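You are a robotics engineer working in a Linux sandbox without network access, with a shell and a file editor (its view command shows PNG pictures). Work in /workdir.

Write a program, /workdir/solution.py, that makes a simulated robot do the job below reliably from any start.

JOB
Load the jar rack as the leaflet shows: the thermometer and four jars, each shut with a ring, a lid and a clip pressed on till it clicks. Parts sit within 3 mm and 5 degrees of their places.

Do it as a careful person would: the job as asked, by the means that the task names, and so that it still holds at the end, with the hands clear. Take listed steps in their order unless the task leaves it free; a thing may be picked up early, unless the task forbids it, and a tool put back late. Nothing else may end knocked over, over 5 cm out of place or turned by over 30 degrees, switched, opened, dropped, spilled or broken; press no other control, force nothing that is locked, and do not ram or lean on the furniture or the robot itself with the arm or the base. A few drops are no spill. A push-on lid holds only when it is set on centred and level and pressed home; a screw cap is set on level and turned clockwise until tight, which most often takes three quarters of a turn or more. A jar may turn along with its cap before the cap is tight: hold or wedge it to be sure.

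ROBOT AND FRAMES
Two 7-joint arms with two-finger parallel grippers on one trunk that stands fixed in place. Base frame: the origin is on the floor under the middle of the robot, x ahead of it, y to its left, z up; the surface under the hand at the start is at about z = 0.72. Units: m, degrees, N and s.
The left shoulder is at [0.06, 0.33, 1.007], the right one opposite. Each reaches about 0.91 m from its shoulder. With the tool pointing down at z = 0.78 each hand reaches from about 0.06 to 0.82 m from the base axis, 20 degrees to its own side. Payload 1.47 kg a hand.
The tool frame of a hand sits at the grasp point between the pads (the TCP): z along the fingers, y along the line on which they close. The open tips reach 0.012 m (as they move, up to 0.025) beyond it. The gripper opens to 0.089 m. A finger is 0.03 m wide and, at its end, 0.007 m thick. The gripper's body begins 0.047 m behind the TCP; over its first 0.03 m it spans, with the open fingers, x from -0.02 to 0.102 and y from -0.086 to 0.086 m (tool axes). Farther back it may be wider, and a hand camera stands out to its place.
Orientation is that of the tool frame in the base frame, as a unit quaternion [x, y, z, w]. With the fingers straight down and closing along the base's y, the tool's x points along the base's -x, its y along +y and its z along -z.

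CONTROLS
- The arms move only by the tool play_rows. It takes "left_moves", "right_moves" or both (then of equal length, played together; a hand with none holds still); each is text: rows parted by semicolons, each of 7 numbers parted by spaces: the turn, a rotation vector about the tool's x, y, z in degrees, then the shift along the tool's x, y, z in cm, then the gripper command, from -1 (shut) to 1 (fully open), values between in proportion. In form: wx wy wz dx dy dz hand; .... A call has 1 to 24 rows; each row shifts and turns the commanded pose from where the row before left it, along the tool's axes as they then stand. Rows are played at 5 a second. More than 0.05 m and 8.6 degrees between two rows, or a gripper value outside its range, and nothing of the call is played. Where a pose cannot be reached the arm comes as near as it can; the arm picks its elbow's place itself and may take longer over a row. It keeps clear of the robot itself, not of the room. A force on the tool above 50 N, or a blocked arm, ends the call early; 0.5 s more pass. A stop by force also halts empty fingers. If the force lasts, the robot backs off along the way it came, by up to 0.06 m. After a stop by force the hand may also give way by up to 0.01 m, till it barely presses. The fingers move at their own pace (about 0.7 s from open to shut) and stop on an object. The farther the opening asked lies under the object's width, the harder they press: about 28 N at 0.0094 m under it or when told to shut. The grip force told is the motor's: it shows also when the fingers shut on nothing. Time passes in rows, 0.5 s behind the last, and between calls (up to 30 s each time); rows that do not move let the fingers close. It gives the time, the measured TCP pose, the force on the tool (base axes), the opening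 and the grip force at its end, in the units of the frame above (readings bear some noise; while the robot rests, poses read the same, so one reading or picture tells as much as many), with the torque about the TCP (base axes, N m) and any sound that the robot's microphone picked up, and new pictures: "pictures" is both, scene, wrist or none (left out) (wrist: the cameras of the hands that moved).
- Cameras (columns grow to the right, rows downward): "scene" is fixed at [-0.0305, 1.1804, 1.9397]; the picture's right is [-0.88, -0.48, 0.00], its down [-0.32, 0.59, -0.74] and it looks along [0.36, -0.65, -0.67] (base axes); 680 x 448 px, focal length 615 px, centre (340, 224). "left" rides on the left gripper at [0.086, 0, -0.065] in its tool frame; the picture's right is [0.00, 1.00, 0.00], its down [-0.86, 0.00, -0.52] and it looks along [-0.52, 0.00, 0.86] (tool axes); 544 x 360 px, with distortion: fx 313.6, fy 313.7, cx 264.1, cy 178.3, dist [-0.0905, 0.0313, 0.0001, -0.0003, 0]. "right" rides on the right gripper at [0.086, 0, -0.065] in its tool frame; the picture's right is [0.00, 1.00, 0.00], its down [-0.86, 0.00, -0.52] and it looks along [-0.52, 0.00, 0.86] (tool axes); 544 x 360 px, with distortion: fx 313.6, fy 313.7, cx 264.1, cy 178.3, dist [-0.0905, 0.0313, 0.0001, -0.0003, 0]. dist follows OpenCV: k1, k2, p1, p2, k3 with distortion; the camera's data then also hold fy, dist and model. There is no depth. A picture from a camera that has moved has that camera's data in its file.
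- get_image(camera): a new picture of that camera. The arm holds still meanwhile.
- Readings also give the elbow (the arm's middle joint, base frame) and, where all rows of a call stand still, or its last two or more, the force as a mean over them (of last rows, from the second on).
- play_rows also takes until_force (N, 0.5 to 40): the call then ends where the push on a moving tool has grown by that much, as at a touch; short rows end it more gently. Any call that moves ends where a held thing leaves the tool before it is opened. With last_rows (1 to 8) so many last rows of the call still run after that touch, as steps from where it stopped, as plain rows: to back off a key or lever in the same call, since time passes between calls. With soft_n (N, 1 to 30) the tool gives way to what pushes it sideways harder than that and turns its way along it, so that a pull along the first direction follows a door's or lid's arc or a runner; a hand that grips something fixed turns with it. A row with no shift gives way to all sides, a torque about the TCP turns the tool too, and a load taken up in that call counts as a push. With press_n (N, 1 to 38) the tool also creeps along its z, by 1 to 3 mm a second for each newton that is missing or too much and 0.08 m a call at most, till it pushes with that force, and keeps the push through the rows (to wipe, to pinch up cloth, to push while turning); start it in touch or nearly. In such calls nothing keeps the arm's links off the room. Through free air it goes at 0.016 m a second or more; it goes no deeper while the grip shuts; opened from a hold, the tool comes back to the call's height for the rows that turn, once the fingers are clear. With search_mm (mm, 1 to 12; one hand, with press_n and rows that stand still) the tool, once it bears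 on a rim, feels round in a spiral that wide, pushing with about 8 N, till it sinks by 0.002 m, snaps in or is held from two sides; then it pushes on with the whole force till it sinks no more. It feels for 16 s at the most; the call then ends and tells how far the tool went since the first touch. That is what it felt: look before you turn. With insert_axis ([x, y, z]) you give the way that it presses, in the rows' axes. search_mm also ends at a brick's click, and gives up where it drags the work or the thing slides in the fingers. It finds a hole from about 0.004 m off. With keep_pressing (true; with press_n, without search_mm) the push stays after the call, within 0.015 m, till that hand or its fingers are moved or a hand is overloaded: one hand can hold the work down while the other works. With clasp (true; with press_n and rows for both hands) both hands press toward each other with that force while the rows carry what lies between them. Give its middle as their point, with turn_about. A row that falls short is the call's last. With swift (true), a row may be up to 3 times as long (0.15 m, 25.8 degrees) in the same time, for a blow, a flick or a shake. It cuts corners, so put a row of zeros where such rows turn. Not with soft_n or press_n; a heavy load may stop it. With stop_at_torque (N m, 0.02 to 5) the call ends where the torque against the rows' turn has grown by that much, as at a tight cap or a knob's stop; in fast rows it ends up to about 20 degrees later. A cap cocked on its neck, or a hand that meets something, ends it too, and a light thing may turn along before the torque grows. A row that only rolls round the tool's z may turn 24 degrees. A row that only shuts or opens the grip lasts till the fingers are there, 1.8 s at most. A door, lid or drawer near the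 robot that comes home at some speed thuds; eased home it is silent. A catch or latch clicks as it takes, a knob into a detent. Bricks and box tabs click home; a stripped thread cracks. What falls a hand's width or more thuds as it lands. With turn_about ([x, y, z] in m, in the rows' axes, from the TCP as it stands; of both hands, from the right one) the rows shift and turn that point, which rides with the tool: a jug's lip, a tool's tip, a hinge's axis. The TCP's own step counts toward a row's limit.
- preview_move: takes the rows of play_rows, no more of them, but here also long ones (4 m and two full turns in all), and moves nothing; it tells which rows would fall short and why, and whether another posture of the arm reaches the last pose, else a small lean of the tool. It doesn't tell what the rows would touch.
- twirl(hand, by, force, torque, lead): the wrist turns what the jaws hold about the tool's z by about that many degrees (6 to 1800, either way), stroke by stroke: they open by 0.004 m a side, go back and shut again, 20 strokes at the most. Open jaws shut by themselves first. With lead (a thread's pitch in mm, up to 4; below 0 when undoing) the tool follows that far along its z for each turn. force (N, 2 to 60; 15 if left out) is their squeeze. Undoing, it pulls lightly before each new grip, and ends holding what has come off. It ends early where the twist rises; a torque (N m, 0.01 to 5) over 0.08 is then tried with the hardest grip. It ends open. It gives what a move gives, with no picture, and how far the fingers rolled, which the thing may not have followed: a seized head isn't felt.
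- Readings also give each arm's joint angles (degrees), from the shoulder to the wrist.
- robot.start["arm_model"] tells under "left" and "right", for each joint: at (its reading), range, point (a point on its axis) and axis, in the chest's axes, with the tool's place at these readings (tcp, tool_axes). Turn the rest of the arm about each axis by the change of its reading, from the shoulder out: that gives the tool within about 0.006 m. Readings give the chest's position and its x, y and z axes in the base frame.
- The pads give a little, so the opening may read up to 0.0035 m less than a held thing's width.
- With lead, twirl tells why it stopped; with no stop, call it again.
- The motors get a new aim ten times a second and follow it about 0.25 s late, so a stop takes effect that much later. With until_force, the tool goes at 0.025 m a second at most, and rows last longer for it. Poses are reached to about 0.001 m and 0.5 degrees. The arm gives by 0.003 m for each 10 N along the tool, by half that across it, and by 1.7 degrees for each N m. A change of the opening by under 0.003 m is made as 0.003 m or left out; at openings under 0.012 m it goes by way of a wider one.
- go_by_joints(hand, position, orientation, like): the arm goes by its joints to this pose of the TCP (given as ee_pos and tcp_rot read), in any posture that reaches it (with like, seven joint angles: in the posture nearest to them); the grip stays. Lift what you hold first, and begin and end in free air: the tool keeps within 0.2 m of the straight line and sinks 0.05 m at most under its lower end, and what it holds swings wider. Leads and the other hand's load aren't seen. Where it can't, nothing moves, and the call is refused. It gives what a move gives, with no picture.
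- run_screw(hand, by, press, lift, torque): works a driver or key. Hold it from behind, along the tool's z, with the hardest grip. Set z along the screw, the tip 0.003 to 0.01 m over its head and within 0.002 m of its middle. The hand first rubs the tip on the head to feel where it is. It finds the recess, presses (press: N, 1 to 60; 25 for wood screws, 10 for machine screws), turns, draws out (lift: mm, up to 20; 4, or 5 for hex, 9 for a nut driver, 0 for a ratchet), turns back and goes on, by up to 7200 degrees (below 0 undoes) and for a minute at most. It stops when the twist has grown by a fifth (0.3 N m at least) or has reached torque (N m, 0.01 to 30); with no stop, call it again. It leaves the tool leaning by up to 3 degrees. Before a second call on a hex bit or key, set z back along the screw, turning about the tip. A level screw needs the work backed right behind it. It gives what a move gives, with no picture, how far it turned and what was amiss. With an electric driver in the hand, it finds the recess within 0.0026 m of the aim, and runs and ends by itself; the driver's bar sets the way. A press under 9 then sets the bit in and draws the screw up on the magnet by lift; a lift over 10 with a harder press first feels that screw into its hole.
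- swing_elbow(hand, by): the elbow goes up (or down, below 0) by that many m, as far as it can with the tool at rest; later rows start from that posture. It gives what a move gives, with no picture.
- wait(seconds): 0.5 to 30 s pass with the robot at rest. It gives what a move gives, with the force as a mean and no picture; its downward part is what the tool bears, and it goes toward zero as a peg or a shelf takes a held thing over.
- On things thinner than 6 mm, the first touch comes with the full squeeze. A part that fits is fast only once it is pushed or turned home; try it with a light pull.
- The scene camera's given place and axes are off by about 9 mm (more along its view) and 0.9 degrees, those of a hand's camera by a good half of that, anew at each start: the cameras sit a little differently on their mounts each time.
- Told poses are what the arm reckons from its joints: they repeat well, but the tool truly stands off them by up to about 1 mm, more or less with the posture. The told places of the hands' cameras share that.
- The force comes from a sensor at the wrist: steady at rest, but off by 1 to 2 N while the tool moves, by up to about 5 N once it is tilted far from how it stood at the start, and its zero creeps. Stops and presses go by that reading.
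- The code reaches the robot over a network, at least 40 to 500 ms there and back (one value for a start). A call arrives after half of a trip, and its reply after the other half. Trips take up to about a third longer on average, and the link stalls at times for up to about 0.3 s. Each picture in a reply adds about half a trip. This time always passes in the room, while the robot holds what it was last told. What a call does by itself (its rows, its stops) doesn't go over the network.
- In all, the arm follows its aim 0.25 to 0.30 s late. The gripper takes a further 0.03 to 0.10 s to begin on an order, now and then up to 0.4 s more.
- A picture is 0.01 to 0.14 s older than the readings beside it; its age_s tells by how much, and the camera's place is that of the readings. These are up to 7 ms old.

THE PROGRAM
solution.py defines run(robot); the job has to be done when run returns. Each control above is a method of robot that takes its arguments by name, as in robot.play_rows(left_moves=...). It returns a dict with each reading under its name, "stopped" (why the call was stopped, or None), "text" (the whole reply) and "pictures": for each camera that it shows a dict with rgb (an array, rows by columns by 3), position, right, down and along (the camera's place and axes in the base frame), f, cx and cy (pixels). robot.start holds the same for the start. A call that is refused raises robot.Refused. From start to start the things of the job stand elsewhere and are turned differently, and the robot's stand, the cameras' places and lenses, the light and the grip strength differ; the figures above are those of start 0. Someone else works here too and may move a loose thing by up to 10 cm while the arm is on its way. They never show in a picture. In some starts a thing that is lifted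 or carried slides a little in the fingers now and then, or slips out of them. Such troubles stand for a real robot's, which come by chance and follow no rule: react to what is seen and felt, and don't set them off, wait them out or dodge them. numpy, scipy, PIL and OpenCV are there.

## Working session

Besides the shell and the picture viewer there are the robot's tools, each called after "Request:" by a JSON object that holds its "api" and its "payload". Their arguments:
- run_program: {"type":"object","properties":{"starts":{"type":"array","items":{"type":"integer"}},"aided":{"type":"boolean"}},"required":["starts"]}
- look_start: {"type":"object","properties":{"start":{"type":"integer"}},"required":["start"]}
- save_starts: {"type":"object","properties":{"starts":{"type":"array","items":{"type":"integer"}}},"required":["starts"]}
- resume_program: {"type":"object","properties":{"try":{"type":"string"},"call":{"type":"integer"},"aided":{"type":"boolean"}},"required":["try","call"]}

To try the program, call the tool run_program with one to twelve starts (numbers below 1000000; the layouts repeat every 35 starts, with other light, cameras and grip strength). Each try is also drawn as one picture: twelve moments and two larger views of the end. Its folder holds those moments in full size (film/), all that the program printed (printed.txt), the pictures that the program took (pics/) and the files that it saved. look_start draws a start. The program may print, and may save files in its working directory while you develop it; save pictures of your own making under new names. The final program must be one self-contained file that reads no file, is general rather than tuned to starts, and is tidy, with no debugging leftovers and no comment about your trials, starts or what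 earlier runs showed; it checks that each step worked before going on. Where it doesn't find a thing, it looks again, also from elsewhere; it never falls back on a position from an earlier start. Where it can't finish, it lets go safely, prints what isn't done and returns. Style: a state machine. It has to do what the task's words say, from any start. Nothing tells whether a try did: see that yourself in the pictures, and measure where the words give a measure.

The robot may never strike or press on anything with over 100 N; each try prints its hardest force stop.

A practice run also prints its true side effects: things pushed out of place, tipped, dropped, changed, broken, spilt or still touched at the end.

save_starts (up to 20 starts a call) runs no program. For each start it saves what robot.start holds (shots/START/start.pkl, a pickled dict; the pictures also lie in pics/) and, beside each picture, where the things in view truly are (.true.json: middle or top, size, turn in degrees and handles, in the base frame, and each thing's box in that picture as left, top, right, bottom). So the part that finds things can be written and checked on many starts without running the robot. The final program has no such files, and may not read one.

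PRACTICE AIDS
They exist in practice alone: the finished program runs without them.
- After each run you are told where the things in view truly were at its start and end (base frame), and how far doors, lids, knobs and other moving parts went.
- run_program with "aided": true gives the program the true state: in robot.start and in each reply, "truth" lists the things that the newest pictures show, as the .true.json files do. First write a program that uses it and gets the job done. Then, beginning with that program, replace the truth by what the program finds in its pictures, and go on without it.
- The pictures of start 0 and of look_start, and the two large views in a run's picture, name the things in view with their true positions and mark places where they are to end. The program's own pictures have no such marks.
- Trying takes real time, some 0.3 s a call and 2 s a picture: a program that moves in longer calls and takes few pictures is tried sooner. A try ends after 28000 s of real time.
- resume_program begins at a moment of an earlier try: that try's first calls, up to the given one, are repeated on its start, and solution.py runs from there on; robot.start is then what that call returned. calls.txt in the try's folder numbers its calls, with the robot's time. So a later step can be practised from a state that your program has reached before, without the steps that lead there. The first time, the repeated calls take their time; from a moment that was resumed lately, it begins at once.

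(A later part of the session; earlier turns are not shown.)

```bash
cd /workdir && cat src/e_find.py
```

```text
# ---------------------------------------------------------------- finding things in pictures

FLAT = np.array([1, 1, 0.001, 0.001, 0.001, 1])
VIEW_ERROR = 0.0003
TIPS = np.array([0, -12, 12, -24, 24]) * DEG


def agreement(shape, frames, views, slop, masked=True):
    """For each of many poses, how well the pictures' edges run along the shape's outline, give or take slop."""
    total, count = np.zeros(len(frames)), np.zeros(len(frames))
    for view in views:
        if not view.inside(view.project(apply(frames[::1 + len(frames) // 8], shape.edges[:, :3]))).any():
            continue
        grain = cv2.GaussianBlur(view.grain, (0, 0), np.clip(0.6 * slop * view.scale(place_of(frames[0])), 0.5, 8))
        for first in range(0, len(frames), 160):
            part = slice(first, first + 160)
            points, tangents, shown = shape.outline(frames[part], view.eye)
            pixels, normal = view.normals(points, tangents)
            shown &= view.sees(pixels) if masked else view.inside(pixels)
            total[part] += np.sum(dot(view.sample(grain, pixels), doubled(normal)) * shown, -1)
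            count[part] += shown.sum(-1)
    return total / (count + 0.3 * count.max() + 1)


def uncovered(points, view, others):
    """Which of a cluster of points none of the other things hides."""
    middle = points.reshape(-1, 3).mean(0)
    way, size = view.eye - middle, np.linalg.norm(points - middle, axis=-1).max()
    free = np.ones(points.shape[:-1], bool)
    for other in others:
        along = np.clip((other.place - middle) @ way / (way @ way), 0, 1)
        if np.linalg.norm(middle + along * way - other.place) < size + other.kind.shape.size:
            free &= ~other.hides(points + 0.003 * unit(view.eye - points), view.eye)
    return free


def likeness(kind, frames, views, others=()):
    """For each of many poses, how much the kind's paint shows on it rather than beside it."""
    shares = []
    for marks in kind.marks, kind.beside:
        total, count = 0, 0.1
        for view in views:
            points, shown = shown_marks(marks, frames, view.eye)
            pixels, shown = view.project(points), shown * uncovered(points, view, others)
            seen = shown * view.sees(pixels)
            total += np.sum(view.paint(kind.paint, pixels) * seen, -1)
            count += seen.sum(-1) + 0.3 * shown.sum(-1) / len(views)
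        shares.append(total / count)
    return 1.15 * (shares[0] - 0.7 * shares[1])


def in_sight(shape, frames, view, masked=True):
    points, tangents, shown = shape.outline(frames, view.eye)
    pixels = view.project(points)
    return points, tangents, shown & (view.sees(pixels) if masked else view.inside(pixels))


def sightings(shape, frame, view, reach, others=(), masked=True):
    """The shape's visible edge samples, with offset, clearness and slope of the edges found there."""
    points, tangents, shown = in_sight(shape, frame, view, masked)
    shown &= uncovered(points, view, others)
    if not shown.any():
        return np.zeros((0, 3)), np.zeros(0), np.zeros(0), np.zeros((0, 3))
    return points[shown], *view.edges(points[shown], tangents[shown], reach)


def leverage(points, slope, pivot):
    """How edge offsets answer to a shift along, and a turn about, the pivot's axes."""
    return np.c_[slope @ pivot[:3, :3], np.cross(points - place_of(pivot), slope) @ pivot[:3, :3]]


def robust_step(rows, offsets, clear, spread, moved, reach):
    """The step that explains the offsets best, given each unknown's spread and how far it has moved."""
    rows, step = rows * spread, np.zeros(len(spread))
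    for _ in range(5):
        weight = clear / (1 + ((offsets - rows @ step) / max(0.4, reach / 3)) ** 2)
        step = np.linalg.solve((rows.T * weight) @ rows + np.eye(len(spread)),
                               (rows.T * weight) @ offsets - moved / spread)
    return step * spread


def settle(kind, frame, views, spread, others=(), axes=np.eye(3), reaches=(3, 3, 2, 2)):
    """Pulls a pose onto the pictures' edges; each picture may be off a little. The score tells how much shows there."""
    spread = np.r_[spread, np.full(3 * len(views), VIEW_ERROR * (len(views) > 1) + 1e-6)]
    moved = np.zeros(len(spread))
    for reach in reaches:
        seen = [sightings(kind.shape, shifted(frame, nudge), view, reach, others)
                for view, nudge in zip(views, moved[6:].reshape(-1, 3))]
        points, offsets, clear, slope = map(np.concatenate, zip(*seen))
        pivot = pose(axes, place_of(frame))
        rows = np.c_[leverage(points, slope, pivot), block_diag(*[sighting[3] for sighting in seen])]
        step = robust_step(rows, offsets, clear, spread, moved, reach)
        frame, moved = pivot @ motion(step[:6]) @ np.linalg.inv(pivot) @ frame, moved + step
    slack = 0.5 + 0.0003 * np.linalg.norm(slope, axis=1)
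    found = np.sum(clear * np.exp(-((offsets - rows @ step) / slack) ** 2))
    found /= 0.7 * len(clear) + 0.3 * sum(in_sight(kind.shape, frame, view)[2].sum() for view in views) + 10
    return Thing(kind, frame, found * np.clip(kind.plain + likeness(kind, frame[None], views, others)[0], 0, 1))


def narrow(kind, frames, views, slop, spread, others=(), axes=np.eye(3), tries=4):
    """The best fit near any of many rough poses: rank, scatter and rank again, then settle the best few."""
    dice = np.random.default_rng(0)
    scatter = spread / spread[:3].max()
    while True:
        merit = agreement(kind.shape, frames, views, slop) + 0.3 * likeness(kind, frames, views)
        frames = frames[np.argsort(-merit)[:16]]
        if slop < 0.0015:
            break
        steps = dice.normal(size=(len(frames), 320 // len(frames), 6)) * scatter * 0.7 * slop
        steps[:, 0] = 0
        pivots = pose(axes, place_of(frames))[:, None]
        frames = (pivots @ motion(steps) @ np.linalg.inv(pivots) @ frames[:, None]).reshape(-1, 4, 4)
        slop *= 0.55
    return max((settle(kind, frame, views, spread, others, axes) for frame in frames[:tries]), key=lambda t: t.score)


def looseness(kind, shift=0.004):
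    """The spread of a pose: its shift, and a turn that moves the thing's rim as far."""
    return shift * np.r_[1, 1, 1, np.ones(3) / kind.shape.size]


def track(thing, views, others, slop=0.004):
    """The thing where the pictures show it now, if it has but slid a little."""
    others = [other for other in others if other is not thing]
    return narrow(thing.kind, thing.frame[None], views, slop, FLAT * looseness(thing.kind), others)


def showing(views, point):
    return [view for view in views if view.sees(view.project(point[None]))[0]]


def find_furniture(kind, views, others):
    """Looks all over the table, but for the others' places, for one of the large things."""
    spots = grid(np.arange(0.25, 1.05, 0.035), around(0.7, 0.035), [TABLE])
    spots = spots[np.all([apart(spots, other.place) > 0.1 for other in others] + [spots[:, 2] > 0], 0)]
    frames = pose(headings(15)[:1 if kind is RACK else 24 if kind is LEAFLET else 6, None], spots).reshape(-1, 4, 4)
    frames = frames[np.argsort(-likeness(kind, frames, views))]
    fits = []
    while len(fits) < (1 if kind is LEAFLET else 16) and not any(fit.score > 1.3 * kind.sure for fit in fits):
        best = frames[apart(place_of(frames), place_of(frames[0])) < 0.1][:12]
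        frames = frames[apart(place_of(frames), place_of(frames[0])) > 0.2]
        for twist in headings(15, 90) if kind is RACK else UPRIGHT if kind is LEAFLET else headings(90):
            fits.append(narrow(kind, best @ pose(twist, 0 * Z), views, 0.02, FLAT * looseness(kind), tries=1))
    return max(fits, key=lambda thing: thing.score)


class Planes:
    """The pictures laid onto level planes and averaged there: edges agree at the height where they truly are."""
    CELL, STOREY, BORDER = 0.002, 0.004, 40

    def __init__(self, views, middle, reach):
        self.views, self.made = views, {}
        xs, ys = (middle[i] + around(reach[i] + self.BORDER * self.CELL, self.CELL) for i in (0, 1))
        self.points = grid(xs, ys, [0]).reshape(len(xs), len(ys), 3)

    def layers(self, storey, paint):
        """The two parts of the edges' doubled normals, and the paint."""
        if (storey, paint) not in self.made:
            total, count = 0, 0.5
            for view in self.views:
                pixels = view.project(self.points + storey * self.STOREY * Z)
                seen = cv2.erode(view.sees(pixels).astype(np.float32), None)[..., None]
                grain = grain_of(view.sample(view.smooth, pixels), 0.05 * view.sample(view.light, pixels))
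                total, count = total + seen * np.dstack([grain * [-1, 1], view.paint(paint, pixels)]), count + seen
            self.made[storey, paint] = cv2.split(cv2.GaussianBlur((total / count).astype(np.float32), (0, 0), 0.7))
        return self.made[storey, paint]

    def match(self, kind, frame):
        """For each cell, how well the kind would fit there, turned and raised like the frame."""
        points, tangents, shown = kind.shape.outline(frame, 10 * Z)
        shown = np.flatnonzero(shown & (np.abs(tangents[:, 2]) < 0.7))
        shown = shown[::1 + len(shown) // 45]
        points, tangents = points[shown], unit(tangents[shown] * (1, 1, 0))
        normals = doubled(np.cross(tangents, Z)) / (len(shown) + 8)
        beyond = points + 0.035 * tangents * np.sign(dot(points, tangents))[:, None]
        terms = [(point, layer, weight * normal[layer]) for places, weight in ((points, 1), (beyond, -0.6))
                 for point, normal in zip(places, normals) for layer in (0, 1)]
        for marks, weight in (kind.marks, 0.3), (kind.beside, -0.2):
            points, shown = shown_marks(marks, frame, 10 * Z)
            terms += [(point, 2, weight * share / shown.sum()) for point, share in zip(points, shown) if share]
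        rows, columns = np.array(self.points.shape[:2]) - 2 * self.BORDER
        merit = np.zeros((rows, columns), np.float32)
        for point, layer, weight in terms:
            i, j = np.clip(np.rint(point[:2] / self.CELL).astype(int) + self.BORDER, 0, 2 * self.BORDER)
            image = self.layers(round(point[2] / self.STOREY), kind.paint)[layer]
            cv2.scaleAdd(image[i:i + rows, j:j + columns], weight, merit, merit)
        return merit

    def search(self, kind):
        """Rough poses of all that looks like the kind, best first."""
        ways = [np.concatenate([kind.resting(UPRIGHT if kind.spins and not pitch else leaning(10, pitch), floor)
                                for floor in floors]) for pitch, floors in kind.rests]
        spots = self.points[self.BORDER:-self.BORDER, self.BORDER:-self.BORDER]
        merits, rough = [], []
        for frames in ways + [kind.resting(turns, TABLE) for turns in kind.leans]:
            best, which = 0, 0
            for index, frame in enumerate(frames):
                merit = self.match(kind, frame)
                best, which = np.maximum(merit, best), np.where(merit > best, index, which)
            peaks = (best == cv2.dilate(best, np.ones((11, 11)))) & (best > 0.15)
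            merits.append(best[peaks])
            rough.append(shifted(frames[which[peaks]], spots[peaks]))
        return np.concatenate(rough)[np.argsort(-np.concatenate(merits))]


def air_under(thing, others):
    """The gap between a thing and what is under it; below zero if it would stick in that."""
    points, inset = apply(thing.frame, thing.kind.shape.skin), 0.0012
    gap = points[:, 2].min() - TABLE
    for other in others:
        if other.kind is not LEAFLET and apart(other.place, thing.place) < other.kind.shape.size + 0.04:
            inverse = np.linalg.inv(other.frame)
            hit = first_hit(other.kind.shape.solids, apply(inverse, points + 0.01 * Z),
                            apply(inverse, points - 0.09 * Z), inset)
            gap = min(gap, 0.1 * np.min(hit, where=hit > 0, initial=1) - 0.01 - inset)
    return gap


def at_rest(thing, views, others=()):
    """The thing as it would lie firm on a floor, if it nearly does; that is the likelier pose."""
    kind, frame = thing.kind, thing.frame
    for pitch, floors in kind.rests:
        up = frame[2, :3] * (1, 1, 0) if kind.spins else np.sign(frame[2, 1]) * Y
        up = np.sin(pitch * DEG) * unit(up) + np.cos(pitch * DEG) * Z
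        if frame[2, :3] @ up > np.cos(8 * DEG):
            turns = aligning(frame[:3, :3] @ up, Z) @ frame[None, :3, :3]
            firm = min((kind.resting(turns, floor)[0] for floor in floors), key=lambda f: abs(f[2, 3] - frame[2, 3]))
            if abs(firm[2, 3] - frame[2, 3]) < 0.005:
                firm = settle(kind, shifted(firm, thing.place * (1, 1, 0)), views, FLAT * looseness(kind), others)
                return Thing(kind, firm.frame, 1.12 * firm.score)
    return Thing(kind, frame)


def refit(kind, frame, views, others=(), slop=0.003, tips=(0,)):
    """The resting thing near a rough pose, which is also tried tipped about its x by each of the angles."""
    views = showing(views, place_of(frame))
    if not views:
        return Thing(kind, frame)
    fits = [narrow(kind, frame @ pose(turn(X, [tip]), 0 * Z), views, slop, looseness(kind), others, tries=2)
            for tip in tips]
    fits += [at_rest(fit, views, others) for fit in fits]
    for fit in fits:
        fit.score *= 1 - 0.25 * ramp(abs(air_under(fit, others)), 0.001, 0.005)
    return max(fits, key=lambda thing: thing.score)


def find_parts(kind, planes, others=(), seats=()):
    """All that may be parts of a kind on the floors or the seats, best first, but for the other things."""
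    def fresh(place, known):
        return all(np.linalg.norm(place - thing.place) > 0.02 for thing in known if thing.kind is kind)

    fits = [refit(kind, frame, planes.views, others, slop) for frame in seats for slop in (0.002, 0.006)]
    for frame in planes.search(kind):
        away = np.array([np.linalg.norm(fit.place - place_of(frame)) for fit in fits])
        taken = any(gap < 0.045 and fit.score > 0.5 for gap, fit in zip(away, fits)) and kind.spins
        if fresh(place_of(frame), others) and not taken and np.sum(away < 0.02) < 3:
            fits.append(refit(kind, frame, planes.views, others))
        if len(fits) > 2 * len(seats) + kind.count * (4 if kind.spins else 9):
            break
    found = []
    for fit in sorted(fits, key=lambda thing: -thing.score):
        if fit.score > 0.8 * kind.sure and fresh(fit.place, [*found, *others]):
            found.append(fit)
    return found


def spun_like(thing, frame):
    """The thing's pose; if it is round, spun about its axis to be most like the frame."""
    if not thing.kind.spins:
        return thing.frame
    return pose(aligning(frame[:3, 2], thing.frame[:3, 2]) @ frame[:3, :3], thing.place)


def lies_at(kind, frame, views, others, tolerance=0.004):
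    """The thing, if the pictures show it within a tolerance of a pose, and no lean or lift fits them better."""
    firm = narrow(kind, frame[None], views, 0.003, FLAT * looseness(kind), others)
    free = narrow(kind, frame[None], views, 0.004, looseness(kind), others)
    for fit in firm, free:
        if (fit.score > max(0.7 * kind.sure, free.score / 1.12) and abs(fit.place[2] - frame[2, 3]) < 0.003
                and apart(fit.place, place_of(frame)) < tolerance
                and angle_between(spun_like(fit, frame), frame) < tolerance / 0.045):
            return Thing(kind, pose(firm.frame[:3, :3], (*fit.place[:2], frame[2, 3])), fit.score)
    return None


def measure_load(load, view):
    """Where a held thing is in the tool's frame. It may have slid or turned between the pads, but seldom has."""
    kind, frame, axes = load.kind, view.tool @ load.frame, view.tool[:3, :3]
    sliding, turning = (looseness(kind) * (1, 0.1, 1, 0.1, share, 0.1) for share in (0.1, 1))
    fits = {1.0: settle(kind, frame, [view], sliding * (0.2, 1, 0.2, 1, 1, 1), axes=axes),
            1.1: narrow(kind, frame[None], [view], 0.004, sliding, axes=axes),
            1.25: narrow(kind, frame[None], [view], 0.006, turning, axes=axes)}
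    best = fits[max(fits, key=lambda doubt: fits[doubt].score / doubt)]
    if best.score < 0.6 * kind.sure:
        return None
    return Thing(kind, np.linalg.inv(view.tool) @ spun_like(best, frame), best.score)


def tool_for_load(load, target, like):
    """The tool's pose that brings a held thing to a target; of many such poses, the one most like the given."""
    return spun_like(Thing(load.kind, target), like @ load.frame) @ np.linalg.inv(load.frame)


def learn_table(lens, views):
    """The table's colour is the commonest one among the lit pixels."""
    chroma = np.concatenate([view.chroma[view.smooth.max(-1) > 0.6 * np.median(view.smooth)] for view in views])
    counts, bins, _ = np.histogram2d(*chroma.T, bins=around(0.6, 0.01))
    peak = np.unravel_index(np.argmax(ndimage.gaussian_filter(counts, 1.5)), counts.shape)
    lens.table = (bins[list(peak)] + 0.005).astype(np.float32)


def find_mount(lens, finger_views):
    """A first place of the camera on the hand, from where the fingers show."""
    shifts = grid(around(0.022, 0.002), around(0.016, 0.002), around(0.022, 0.002))
    lens.mount = CAMERA_MOUNT
    merit = sum(agreement(finger_shape(view.gap), view.tool @ pose(UPRIGHT, -shifts), [view], 0.0015, masked=False)
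                for view in finger_views)
    lens.mount = shifted(CAMERA_MOUNT, shifts[np.argmax(merit)])


def calibrate(lens, finger_views, views, things):
    """Fits the camera's place on the hand and the poses of flat things together."""
    spread = np.r_[[0.003] * 3, [0.6 * DEG] * 3, np.concatenate([FLAT * looseness(t.kind) for t in things])]
    moved = np.zeros(len(spread))
    for reach in 6, 5, 4, 3, 3, 2, 2, 2:
        rows, offsets, clear = [], [], []
        sources = [(view, 0, sightings(finger_shape(view.gap), view.tool, view, reach + 2, masked=False))
                   for view in finger_views]
        sources += [(view, 6 * slot, sightings(thing.kind.shape, thing.frame, view, reach, set(things) - {thing}))
                    for view in views for slot, thing in enumerate(things, 1)]
        for view, slot, (points, offset, weight, slope) in sources:
            block = np.zeros((len(points), len(spread)))
            block[:, :6] = -leverage(points, slope, view.camera)
            if slot:
                block[:, slot:slot + 6] = leverage(points, slope, pose(np.eye(3), things[slot // 6 - 1].place))
            rows, offsets, clear = rows + [block], offsets + [offset], clear + [weight * (1 if slot else 2)]
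        step = robust_step(*map(np.concatenate, (rows, offsets, clear)), spread, moved, reach)
        moved += step
        lens.mount = lens.mount @ motion(step[:6])
        for thing, part in zip(things, step[6:].reshape(-1, 6)):
            thing.frame = pose(turn(part[3:], 1.0) @ thing.frame[:3, :3], thing.place + part[:3])
```

```bash
cd /workdir && cat src/f_plan.py; cat dev/wrap.py; cat dev/dv.py
```

```text
# ---------------------------------------------------------------- room for the hand

HOVER = 0.07
HAND_BODY = np.concatenate([solid.skin(0.016) for solid in (
    Block((-22, 33), (-52, 52), (-100, -47)), Block((-38, 40), (-52, 52), (-145, -100)),
    Block((-57, -30), (-18, 18), (-120, -72)), Block((38, 72), (-15, 15), (-125, -90)),
    Block((72, 103), (-15, 15), (-100, -59)), Block((103, 116), (-15, 15), (-100, -75)),
    Drum(42, (-200, -145)), Drum(55, (-300, -200)))])


@cache
def hand_cloud(width, slack):
    """The hand while it opens from a width by a slack a side: points, and the room they need beside and below."""
    fingers = finger_solids(width, slack)
    gap = 1000 * (width + 2 * slack)
    knuckles = [Block((-10, 10), sorted((side * 500 * width, side * (58 + gap / 3))), (-75, -24 - 370 * width))
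                for side in (-1, 1)]
    return [(np.concatenate([solid.skin(0.004) for solid in fingers[::3]]), 0.0015, 0.0),
            (np.concatenate([solid.skin(0.007) for solid in fingers[1::3] + fingers[2::3] + knuckles]), 0.003, 0.002),
            (HAND_BODY, 0.0075, 0.003)]


def backed_off(tools, by=0.02):
    """Tool poses drawn back along the pads, as nearly upward as may be."""
    closing = tools[..., :3, 1]
    return shifted(tools, by * unit(Z - closing * closing[..., 2:]))


class Ground:
    """The height of everything on the table, as a map."""
    CELL = 0.0015
    XS, YS = np.arange(0.05, 1.2, CELL), around(0.95, CELL)

    def __init__(self, clutter, things=()):
        self.height = np.broadcast_to(clutter, (len(self.XS), len(self.YS))).astype(np.float32)
        self.widened = [self.height]
        for thing in things:
            solids, inverse = thing.kind.shape.solids, np.linalg.inv(thing.frame)
            i, j = self.cells(apply(thing.frame, np.concatenate([solid.corners for solid in solids])))
            rows, columns = slice(max(i.min() - 1, 0), i.max() + 2), slice(max(j.min() - 1, 0), j.max() + 2)
            tops, patch = grid(self.XS[rows], self.YS[columns], [TABLE + 0.5]), self.height[rows, columns]
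            hit = first_hit(solids, apply(inverse, tops), apply(inverse, tops - 0.5 * Z), -0.0002)
            patch[:] = np.maximum(patch, TABLE + 0.5 - 0.0002 - 0.5 * hit.reshape(patch.shape))

    def cells(self, points):
        return tuple(np.clip((points[..., i] - axis[0]) / self.CELL + 0.5, 0, len(axis) - 1).astype(int)
                     for i, axis in enumerate((self.XS, self.YS)))

    def under(self, points, margin):
        """The greatest height within a margin of each point."""
        steps = round(margin / self.CELL)
        while len(self.widened) <= steps:
            brush = cv2.getStructuringElement(cv2.MORPH_CROSS if len(self.widened) % 2 == 0 else cv2.MORPH_RECT, (3, 3))
            self.widened.append(cv2.dilate(self.widened[-1], brush))
        return self.widened[steps][self.cells(points)]

    def clearance(self, tools, cloud):
        """How far each pose could sink before the cloud lacks room; only the sign counts once it is below zero."""
        room = np.full(len(tools), np.inf)
        for points, beside, below in cloud:
            alive = np.flatnonzero(room > 0)
            for first in range(0, len(alive), 200):
                part = alive[first:first + 200]
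                places = apply(tools[part], points)
                room[part] = np.minimum(room[part], np.min(places[..., 2] - self.under(places, beside), 1) - below)
        return room

    def room_to_grip(self, tools, width, slack):
        """The hand's clearance at gripping poses and on its way into them."""
        room = self.clearance(tools, hand_cloud(width, slack))
        slanted = (room > 0) & (np.abs(tools[:, 2, 1]) > 0.1)
        room[slanted] = np.minimum(room[slanted], self.clearance(backed_off(tools[slanted]), hand_cloud(width, slack)))
        return room

    def strain(self, arm, tools):
        """As Arm.solve, but also without a way where the forearm would come near something."""
        q, strain = arm.solve(tools)
        joints = arm.forward(q)[1]
        forearm = joints[:, 4, None] + np.linspace(0, 1, 7)[:, None] * (joints[:, 3] - joints[:, 4])[:, None]
        clear = np.all(forearm[..., 2] - 0.07 > self.under(forearm, 0.045), 1)
        return q, np.where(clear, strain, np.inf)

    def open_spots(self, count=7):
        """Flat places with much room round them, within easy reach."""
        height = self.height[::4, ::4]
        brush = cv2.getStructuringElement(cv2.MORPH_ELLIPSE, (21, 21))
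        flat = (cv2.dilate(height, brush) - cv2.erode(height, brush) < 0.001) & (height < BOARD + 0.001)
        room = ndimage.distance_transform_edt(height < BOARD + 0.004) * 4 * self.CELL
        spots = np.c_[grid(self.XS[::4], self.YS[::4]), height.ravel()]
        merit = np.where(flat, np.minimum(room, 0.16), -np.inf).ravel() - 0.3 * apart(spots, (0.5, 0))
        found = []
        while len(found) < count and np.isfinite(merit.max()):
            found.append(spots[np.argmax(merit)])
            merit[apart(spots, found[-1]) < 0.12] = -np.inf
        return found


def find_clutter(views, things):
    """Heights for whatever else covers the table, and for all that is not seen to be table."""
    points = grid(Ground.XS[::4], Ground.YS[::4], [TABLE])
    known = Ground(TABLE, things).under(points, 0.012) > TABLE + 0.001
    bare = known | np.any([(view.paint("table", pixels) > 0.3) & view.sees(pixels)
                           for view in views for pixels in [view.project(points)]], 0)
    covered = ndimage.binary_opening(~bare.reshape(-1, len(Ground.YS[::4])), np.ones((5, 5)))
    rise = np.minimum(ndimage.distance_transform_edt(covered) * 4 * Ground.CELL * 0.8, 0.05)
    return TABLE + np.kron(rise, np.ones((4, 4)))[:len(Ground.XS), :len(Ground.YS)]


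# ---------------------------------------------------------------- grips

@dataclass(eq=False)
class Hold:
    """Two faces of a thing for the pads (sizes in mm).

    The jaws close along the axis across the middle; the hand comes from the given angles round that axis.
    The face holds samples of the faces, of which the pads should cover as many as wanted.
    The hold bears the thing up to the given tilt.
    """
    axis: np.ndarray
    middle: tuple
    width: float
    face: np.ndarray
    wanted: int
    angles: range
    cost: float = 0.0
    seats: bool = True
    tilt: float = 181


def rim_hold(width, low, high, wanted, angles, **more):
    return Hold(Y, (0, 0, (low + high) / 2), width, grid([0], [0], np.arange(low + 0.25, high, 0.5)),
                2 * wanted, angles, **more)


BLOCK_SIDE = grid(around(10, 2), [0], np.arange(10, 21, 2))
HOLDS = {
    JAR: [rim_hold(54, 25, 30, 5, range(-40, 41, 10), tilt=25),
          rim_hold(48, -22, 18, 24, range(-150, 151, 10), cost=0.5)],
    RING: [rim_hold(54, -1.5, 1.5, 3, range(-35, 36, 7))],
    LID: [rim_hold(54, -8, 2.6, 8, range(-40, 41, 8))],
    CLIP: [Hold(Y, (0, 0, 15), 12, BLOCK_SIDE, 45, range(-40, 41, 10)),
           Hold(X, (0, 0, -3), 60.3, grid([0], around(5, 1), np.arange(-19, 10, 2)), 50, range(-180, 180, 10), 0.5),
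           Hold(Z, (0, 0, 15), 12.4, grid(around(10, 2), around(5, 1), [15]), 70,
                (*range(-140, -39, 10), *range(40, 141, 10)), 0.3, False),
           Hold(Y, (0, 0, 15), 12, BLOCK_SIDE, 45, range(140, 221, 10), 1, False),
           Hold(X, (28.95, 0, -5), 2.4, grid([29], around(5, 1), np.arange(-14, 6, 2)), 60, range(40, 321, 10), 2, False)],
    THERMOMETER: [rim_hold(17.2, 52.5, 64, 11, range(-40, 41, 10)),
                  rim_hold(15, 15, 45, 20, range(-120, 121, 10), cost=1)]}


class Grips:
    """All grips on a kind of thing: the tool's pose in the thing's frame, the hold, and how poor the grip is."""

    def __init__(self, kind):
        turns, rows = [], []
        places = grid(around(12, 4), (-6, -3, 0, 2, 4, 6, 8, 11, 14, 18)) / 1000
        for index, hold in enumerate(HOLDS[kind]):
            width, front = hold.width / 1000, X if hold.axis is Z else -Z
            for angle, flip in product(hold.angles, (1,) if kind.spins or hold.axis is Y else (1, -1)):
                closing, along = flip * hold.axis, turn(hold.axis, angle * DEG) @ front
                rot = np.c_[np.cross(closing, along), closing, along]
                middles = np.c_[places[:, 0], 0 * places[:, 0], tip_depth(width) - places[:, 1]]
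                tools = pose(rot, np.array(hold.middle) / 1000 - middles @ rot.T)
                x, _, z = np.moveaxis(apply(np.linalg.inv(tools), hold.face / 1000), -1, 0)
                cover = np.sum((np.abs(x) < 0.013) & (np.abs(tip_depth(width) - 0.014 - z) < 0.013), 1) / hold.wanted
                skin = apply(np.linalg.inv(tools), kind.shape.skin)
                blocked = np.any([np.all((skin > solid.low + 0.0004) & (skin < solid.high - 0.0004), -1).any(1)
                                  for solid in finger_solids(width + 0.0004, 0.003) + [PALM]], 0)
                cost = hold.cost + 2 * np.clip(1 - cover, 0, 1) ** 2 + (places[:, 0] / 0.025) ** 2
                rows += [(tool, len(turns), index, poor) for tool, poor, good
                         in zip(tools, cost, (cover > 0.35) & ~blocked) if good]
                turns.append(pose(rot, np.array(hold.middle) / 1000 - 0.012 * along))
        self.kind, self.turns = kind, np.array(turns)
        self.tools, self.turn, self.hold, self.cost = map(np.array, zip(*rows))
        self.seats = np.array([hold.seats for hold in HOLDS[kind]])[self.hold]
        self.spins = pose(headings(15 if kind.spins else 180), 0 * Z)

    def options(self, frames, arms, ground, failures=()):
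        """The cost of each grip for each resting pose and arm, and the spin of the thing that gives it."""
        frames = frames[:, None] @ self.spins
        rough = frames[:, :, None] @ self.turns
        down = rough[..., 2, 2] < -np.cos(66 * DEG)
        down &= np.abs(rough[..., 2, 1]) < np.sin(42 * DEG)
        strain = np.full((len(arms),) + down.shape, np.inf)
        for own, arm in zip(strain, arms):
            near = down & (np.linalg.norm(place_of(rough @ WRIST) - arm.shoulder, axis=-1) < 0.72)
            if near.any():
                own[near] = ground.strain(arm, shifted(rough[near], 0.04 * Z))[1]
        strain = (strain + 0.8 * (1 + rough[..., 2, 2]) + 2 * rough[..., 2, 1] ** 2)[..., self.turn]
        cramp = np.full(strain.shape[1:], np.inf)
        for index, hold in enumerate(HOLDS[self.kind]):
            borne = tilt_of(frames)[..., None] < hold.tilt * DEG
            which = np.nonzero(np.isfinite(strain).any(0) & (self.hold == index) & borne)
            tools = frames[which[:2]] @ self.tools[which[2]]
            room = ground.room_to_grip(tools, hold.width / 1000, SLACKS[-1])
            fits = room > 0.0007
            cost = np.where(fits, 0.8 * ramp(room, 0.0025, 0.0007), np.inf)
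            cost[fits] += 0.5 * (ground.room_to_grip(tools[fits], hold.width / 1000, SLACKS[1]) < 0.0007)
            for failure in failures:
                cost += 1.5 * ((np.linalg.norm(place_of(tools) - place_of(failure), axis=1) < 0.02)
                               & (np.sum(tools[:, :3, :3] * failure[:3, :3], (1, 2)) > 2.85))
            cramp[which] = cost
        cost = np.moveaxis(strain + cramp, 0, 1)
        return cost.min(2), cost.argmin(2)


PALM = Block((-25, 36), (-55, 55), (-100, -43))
SLACKS = 0.010, 0.0065, 0.0035
grips_on = cache(Grips)


@dataclass(eq=False)
class Move:
    """One pick and place: to a seat, or (seat None) to a free spot for a better grip."""
    thing: Thing
    arm: Arm
    hold: Hold
    grip: np.ndarray
    source: np.ndarray
    target: np.ndarray
    seat: int
    cost: float


def levelled(thing):
    """The thing's frame; if it is round, spun so that its x is level."""
    frame = thing.frame
    if not thing.kind.spins or tilt_of(frame) < 0.01:
        return frame
    level = unit(np.cross(Z, frame[:3, 2]))
    return pose(np.c_[level, np.cross(frame[:3, 2], level), frame[:3, 2]], thing.place)


def plan_move(things, seats, arms, ground_without, failures):
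    """The first move of the cheapest way to bring one of the things to one of the seats, or None."""
    kind, ground = things[0].kind, ground_without(None)
    grips = grips_on(kind)
    step_cost = 2 + grips.cost
    sources = np.array([levelled(thing) for thing in things])
    picks, pick_spins = map(np.concatenate, zip(*[grips.options(source[None], arms, ground_without(thing), failures)
                                                  for thing, source in zip(things, sources)]))
    targets = np.array(list(seats.values()))
    places, place_spins = grips.options(shifted(targets, kind.drop * Z), arms, ground, failures)
    places = np.where(grips.seats, places, np.inf)
    hardest = np.argsort(-np.minimum(places.min((1, 2)), 99) * np.isfinite(places.min((1, 2))))[0]
    onward = np.where(np.arange(len(targets)) == hardest, 0, np.inf)
    if np.min(picks.min(0) + places[hardest] + step_cost) > 5:
        stages = np.concatenate([shifted(kind.resting(turns, spot[2]), spot * (1, 1, 0))
                                 for spot in ground.open_spots() for turns in kind.stands])
        more, more_spins = grips.options(stages, arms, ground, failures)
        targets, places, place_spins = (np.concatenate(both) for both in
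                                        ((targets, stages), (places, more), (place_spins, more_spins)))
        onward = np.r_[onward, np.full(len(stages), np.inf)]
        for _ in range(3):
            ahead = np.min(places + onward[:, None, None], 0) + step_cost
            onward[len(seats):] = np.min(more + ahead, (1, 2))
    ahead = places + onward[:, None, None]
    total = picks + ahead.min(0) + step_cost
    if not np.isfinite(total.min()):
        return None
    thing, arm, grip = np.unravel_index(np.argmin(total), total.shape)
    target = np.argmin(ahead[:, arm, grip])
    return Move(things[thing], arms[arm], HOLDS[kind][grips.hold[grip]], grips.tools[grip],
                sources[thing] @ grips.spins[pick_spins[thing, arm, grip]],
                targets[target] @ grips.spins[place_spins[target, arm, grip]],
                list(seats)[target] if target < len(seats) else None, total.min())


# ======== dev wrapper (not part of the final program)
import pickle, time as _time, traceback
_MT = 9
_LOG = open('log.txt', 'w'); _S = dict(n=0, t=0.0, truth=[], job=None, depth=0, cpu=_time.process_time())
_NAMES = {'jar rack': 'rack', 'cherry jar': 'jar', 'rubber sealing ring': 'ring', 'glass jar lid': 'lid', 'preserving thermometer': 'thermometer', 'spring clip': 'clip'}
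np.set_printoptions(precision=1, suppress=True, linewidth=200)
def _log(*a): _LOG.write(' '.join(map(str, a)) + '\n'); _LOG.flush()
def _desc(t):
    if t is None: return 'None'
    s = '%s %.2f (%.1f %.1f %.1f) t%.1f' % (t.kind.name[:5], t.score, *(1000 * t.place), tilt_of(t.frame) / DEG)
    if not t.kind.spins: s += ' y%.1f' % (np.arctan2(t.frame[1, 0], t.frame[0, 0]) / DEG)
    tr = [x for x in _S['truth'] if _NAMES.get(x['name']) == t.kind.name and apart(x['centre'], t.place) < .02 and abs(x['centre'][2] - t.place[2]) < .04]
    if tr: s += ' ERR %s t%s y%s' % (1000 * (t.place - tr[0]['centre']), tr[0]['tilt'], tr[0]['yaw'])
    return s
def _wrapfit(name):
    f = globals()[name]
    def g(*a, **k):
        _S['depth'] += name in ('refit', 'find_parts', 'find_furniture')
        try: r = f(*a, **k)
        finally: _S['depth'] -= name in ('refit', 'find_parts', 'find_furniture')
        if _S['depth'] == 0 and r is not None:
            for t in (r[:6] if isinstance(r, list) else [r]):
                _log('    ', name, _desc(t)); _S.setdefault('fits', []).append((_S.get('pic'), name, t.kind.name, t.frame.copy(), t.score))
        return r
    globals()[name] = g
for _n in ('narrow', 'refit', 'find_parts', 'find_furniture'): _wrapfit(_n)
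class _Spy:
    def __init__(s, r): s.r = r; s.start = r.start; s.Refused = r.Refused
    def __getattr__(s, name):
        def g(**k):
            _S['n'] += 1
            try: r = getattr(s.r, name)(**k)
            except s.r.Refused as e: _log('  REFUSED', name, e); raise
            _S['t'] = r.get('t', _S['t'])
            if r.get('truth'): _S['truth'] = r['truth']
            if name == 'get_image':
                p = dict(r['pictures'][k['camera']]); _S['pic'] = _S['n']; cv2.imwrite('v%04d.jpg' % _S['n'], p.pop('rgb')[..., ::-1], [1, 95])
                j = _S['job']; arm = [a for a in j.body.arms if a.side == k['camera']][0]; l = j.body.lenses[arm]
                _S.setdefault('pics', {})[_S['n']] = dict(pic=p, side=arm.side, gap=float(arm.read('finger_gap')), mount=l.mount.copy(), table=l.table, truth=r.get('truth'), aim=arm.aim.copy(), things=[(t.kind.name, t.frame.copy()) for t in j.bench.things], load=j.body.load and (j.body.load.kind.name, j.body.load.frame))
                _log('  #%d look %s' % (_S['n'], arm.side), np.round(arm.joints / DEG).astype(int))
            else:
                side = k.get('hand') or ('left' if 'left_moves' in k else 'right')
                notes = [l for l in r['text'].split('\n') if any(w in l for w in ('heard', 'short', 'left the', 'slid', 'slip'))]
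                mv = k.get(side + '_moves', '')
                if name != 'play_rows' or r['stopped'] or notes or 'until_force' in k or _S.get('loud') or float(r[side + '_grip_force']) > .25 and mv.count(';') < 3:
                    _log('  #%d %s %s' % (_S['n'], name, k.get('by', '')), 1000 * np.array(r[side + '_ee_pos']), 'F', np.array(r[side + '_ft_force']), 'gap %.1f/%.2f %.2fN' % (1000 * r[side + '_finger_gap'], (float(mv.split()[-1]) + 1) * 44.45 if mv else 0, r[side + '_grip_force']), (r['stopped'] or '')[:60], *[n[:90] for n in notes])
            return r
        return g
def _wrapstate(name):
    f = getattr(Job, name)
    def g(self, *a):
        _S['job'] = self
        _log('%s #%d t=%.0f cpu=%.0f' % (name.upper(), _S['n'], _S['t'], _time.process_time() - _S['cpu']))
        try: r = f(self, *a)
        except Trouble as e: _log('  TROUBLE', e); raise
        finally: pickle.dump(dict(pics=_S.get('pics'), fits=_S.get('fits')), open('dev.pkl', 'wb'))
        m = self.move
        if name == 'choose' and m and r == self.grasp:
            tl = lambda f: round(np.arccos(np.clip(-(f @ m.grip)[2, 2], -1, 1)) / DEG * np.sign((f @ m.grip)[2, 0] + 1e-6))
            _log('  MOVE', _desc(m.thing), m.arm.side, 'hold', HOLDS[m.thing.kind].index(m.hold), '%d>%d' % (tl(m.source), tl(m.target)), 'seat', m.seat, 1000 * place_of(m.target), 't%.0f' % (tilt_of(m.target) / DEG), 'held', 1000 * place_of(np.linalg.inv(m.grip)), 'cost %.1f' % m.cost)
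        return r
    g.__name__ = name; setattr(Job, name, g)
for _n in _STATES: _wrapstate(_n)
_ml = measure_load
def measure_load(load, view):
    r = _ml(load, view)
    if r: _log('    load', 1000 * r.place, 'change', 1000 * (r.place - load.place), rotvec(r.frame[:3, :3] @ load.frame[:3, :3].T) / DEG)
    return r
_lower = Body.lower
def _lo(self, *a, **k):
    r = _lower(self, *a, **k); _log('    left', np.round(1000 * r[1], 1), 'touch' * r[0]); return r
Body.lower = _lo
def run(robot):
    Job.MOST_TROUBLES = _MT
    try: Job(_Spy(robot)).run()
    except Exception: _log(traceback.format_exc()); print(traceback.format_exc()[-600:])
    _log('END t=%.0f' % _S['t'])
# load a run's pictures
import sys,os,time,pickle,glob; sys.path.insert(0,'/workdir/dev')
from pv import *
KINDS={k.name:k for k in FURNITURE+PARTS}
class Run:
    def __init__(s,name):
        s.dir=glob.glob('/workdir/runs/%s*'%name)[0]; d=pickle.load(open(s.dir+'/dev.pkl','rb')); s.pics,s.fits=d['pics'],d['fits']
    def view(s,n):
        p=s.pics[n]; l=Lens(); l.mount,l.table=p['mount'],p['table']
        return View(dict(p['pic'],rgb=cv2.imread(s.dir+'/v%04d.jpg'%n)[...,::-1].copy()),l,p['gap'])
    def things(s,n): return [Thing(KINDS[k],f) for k,f in s.pics[n]['things']]
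    def load(s,n):
        l=s.pics[n]['load']; return l and Thing(KINDS[l[0]],l[1])
    def fitted(s,n): return [Thing(KINDS[k],f,sc) for m,_,k,f,sc in s.fits if m==n]
    def truth(s,n,kind,near):
        return min((t for t in s.pics[n]['truth'] if NAMES[t['name']] is kind),key=lambda t:np.linalg.norm(t['centre']-near))
```

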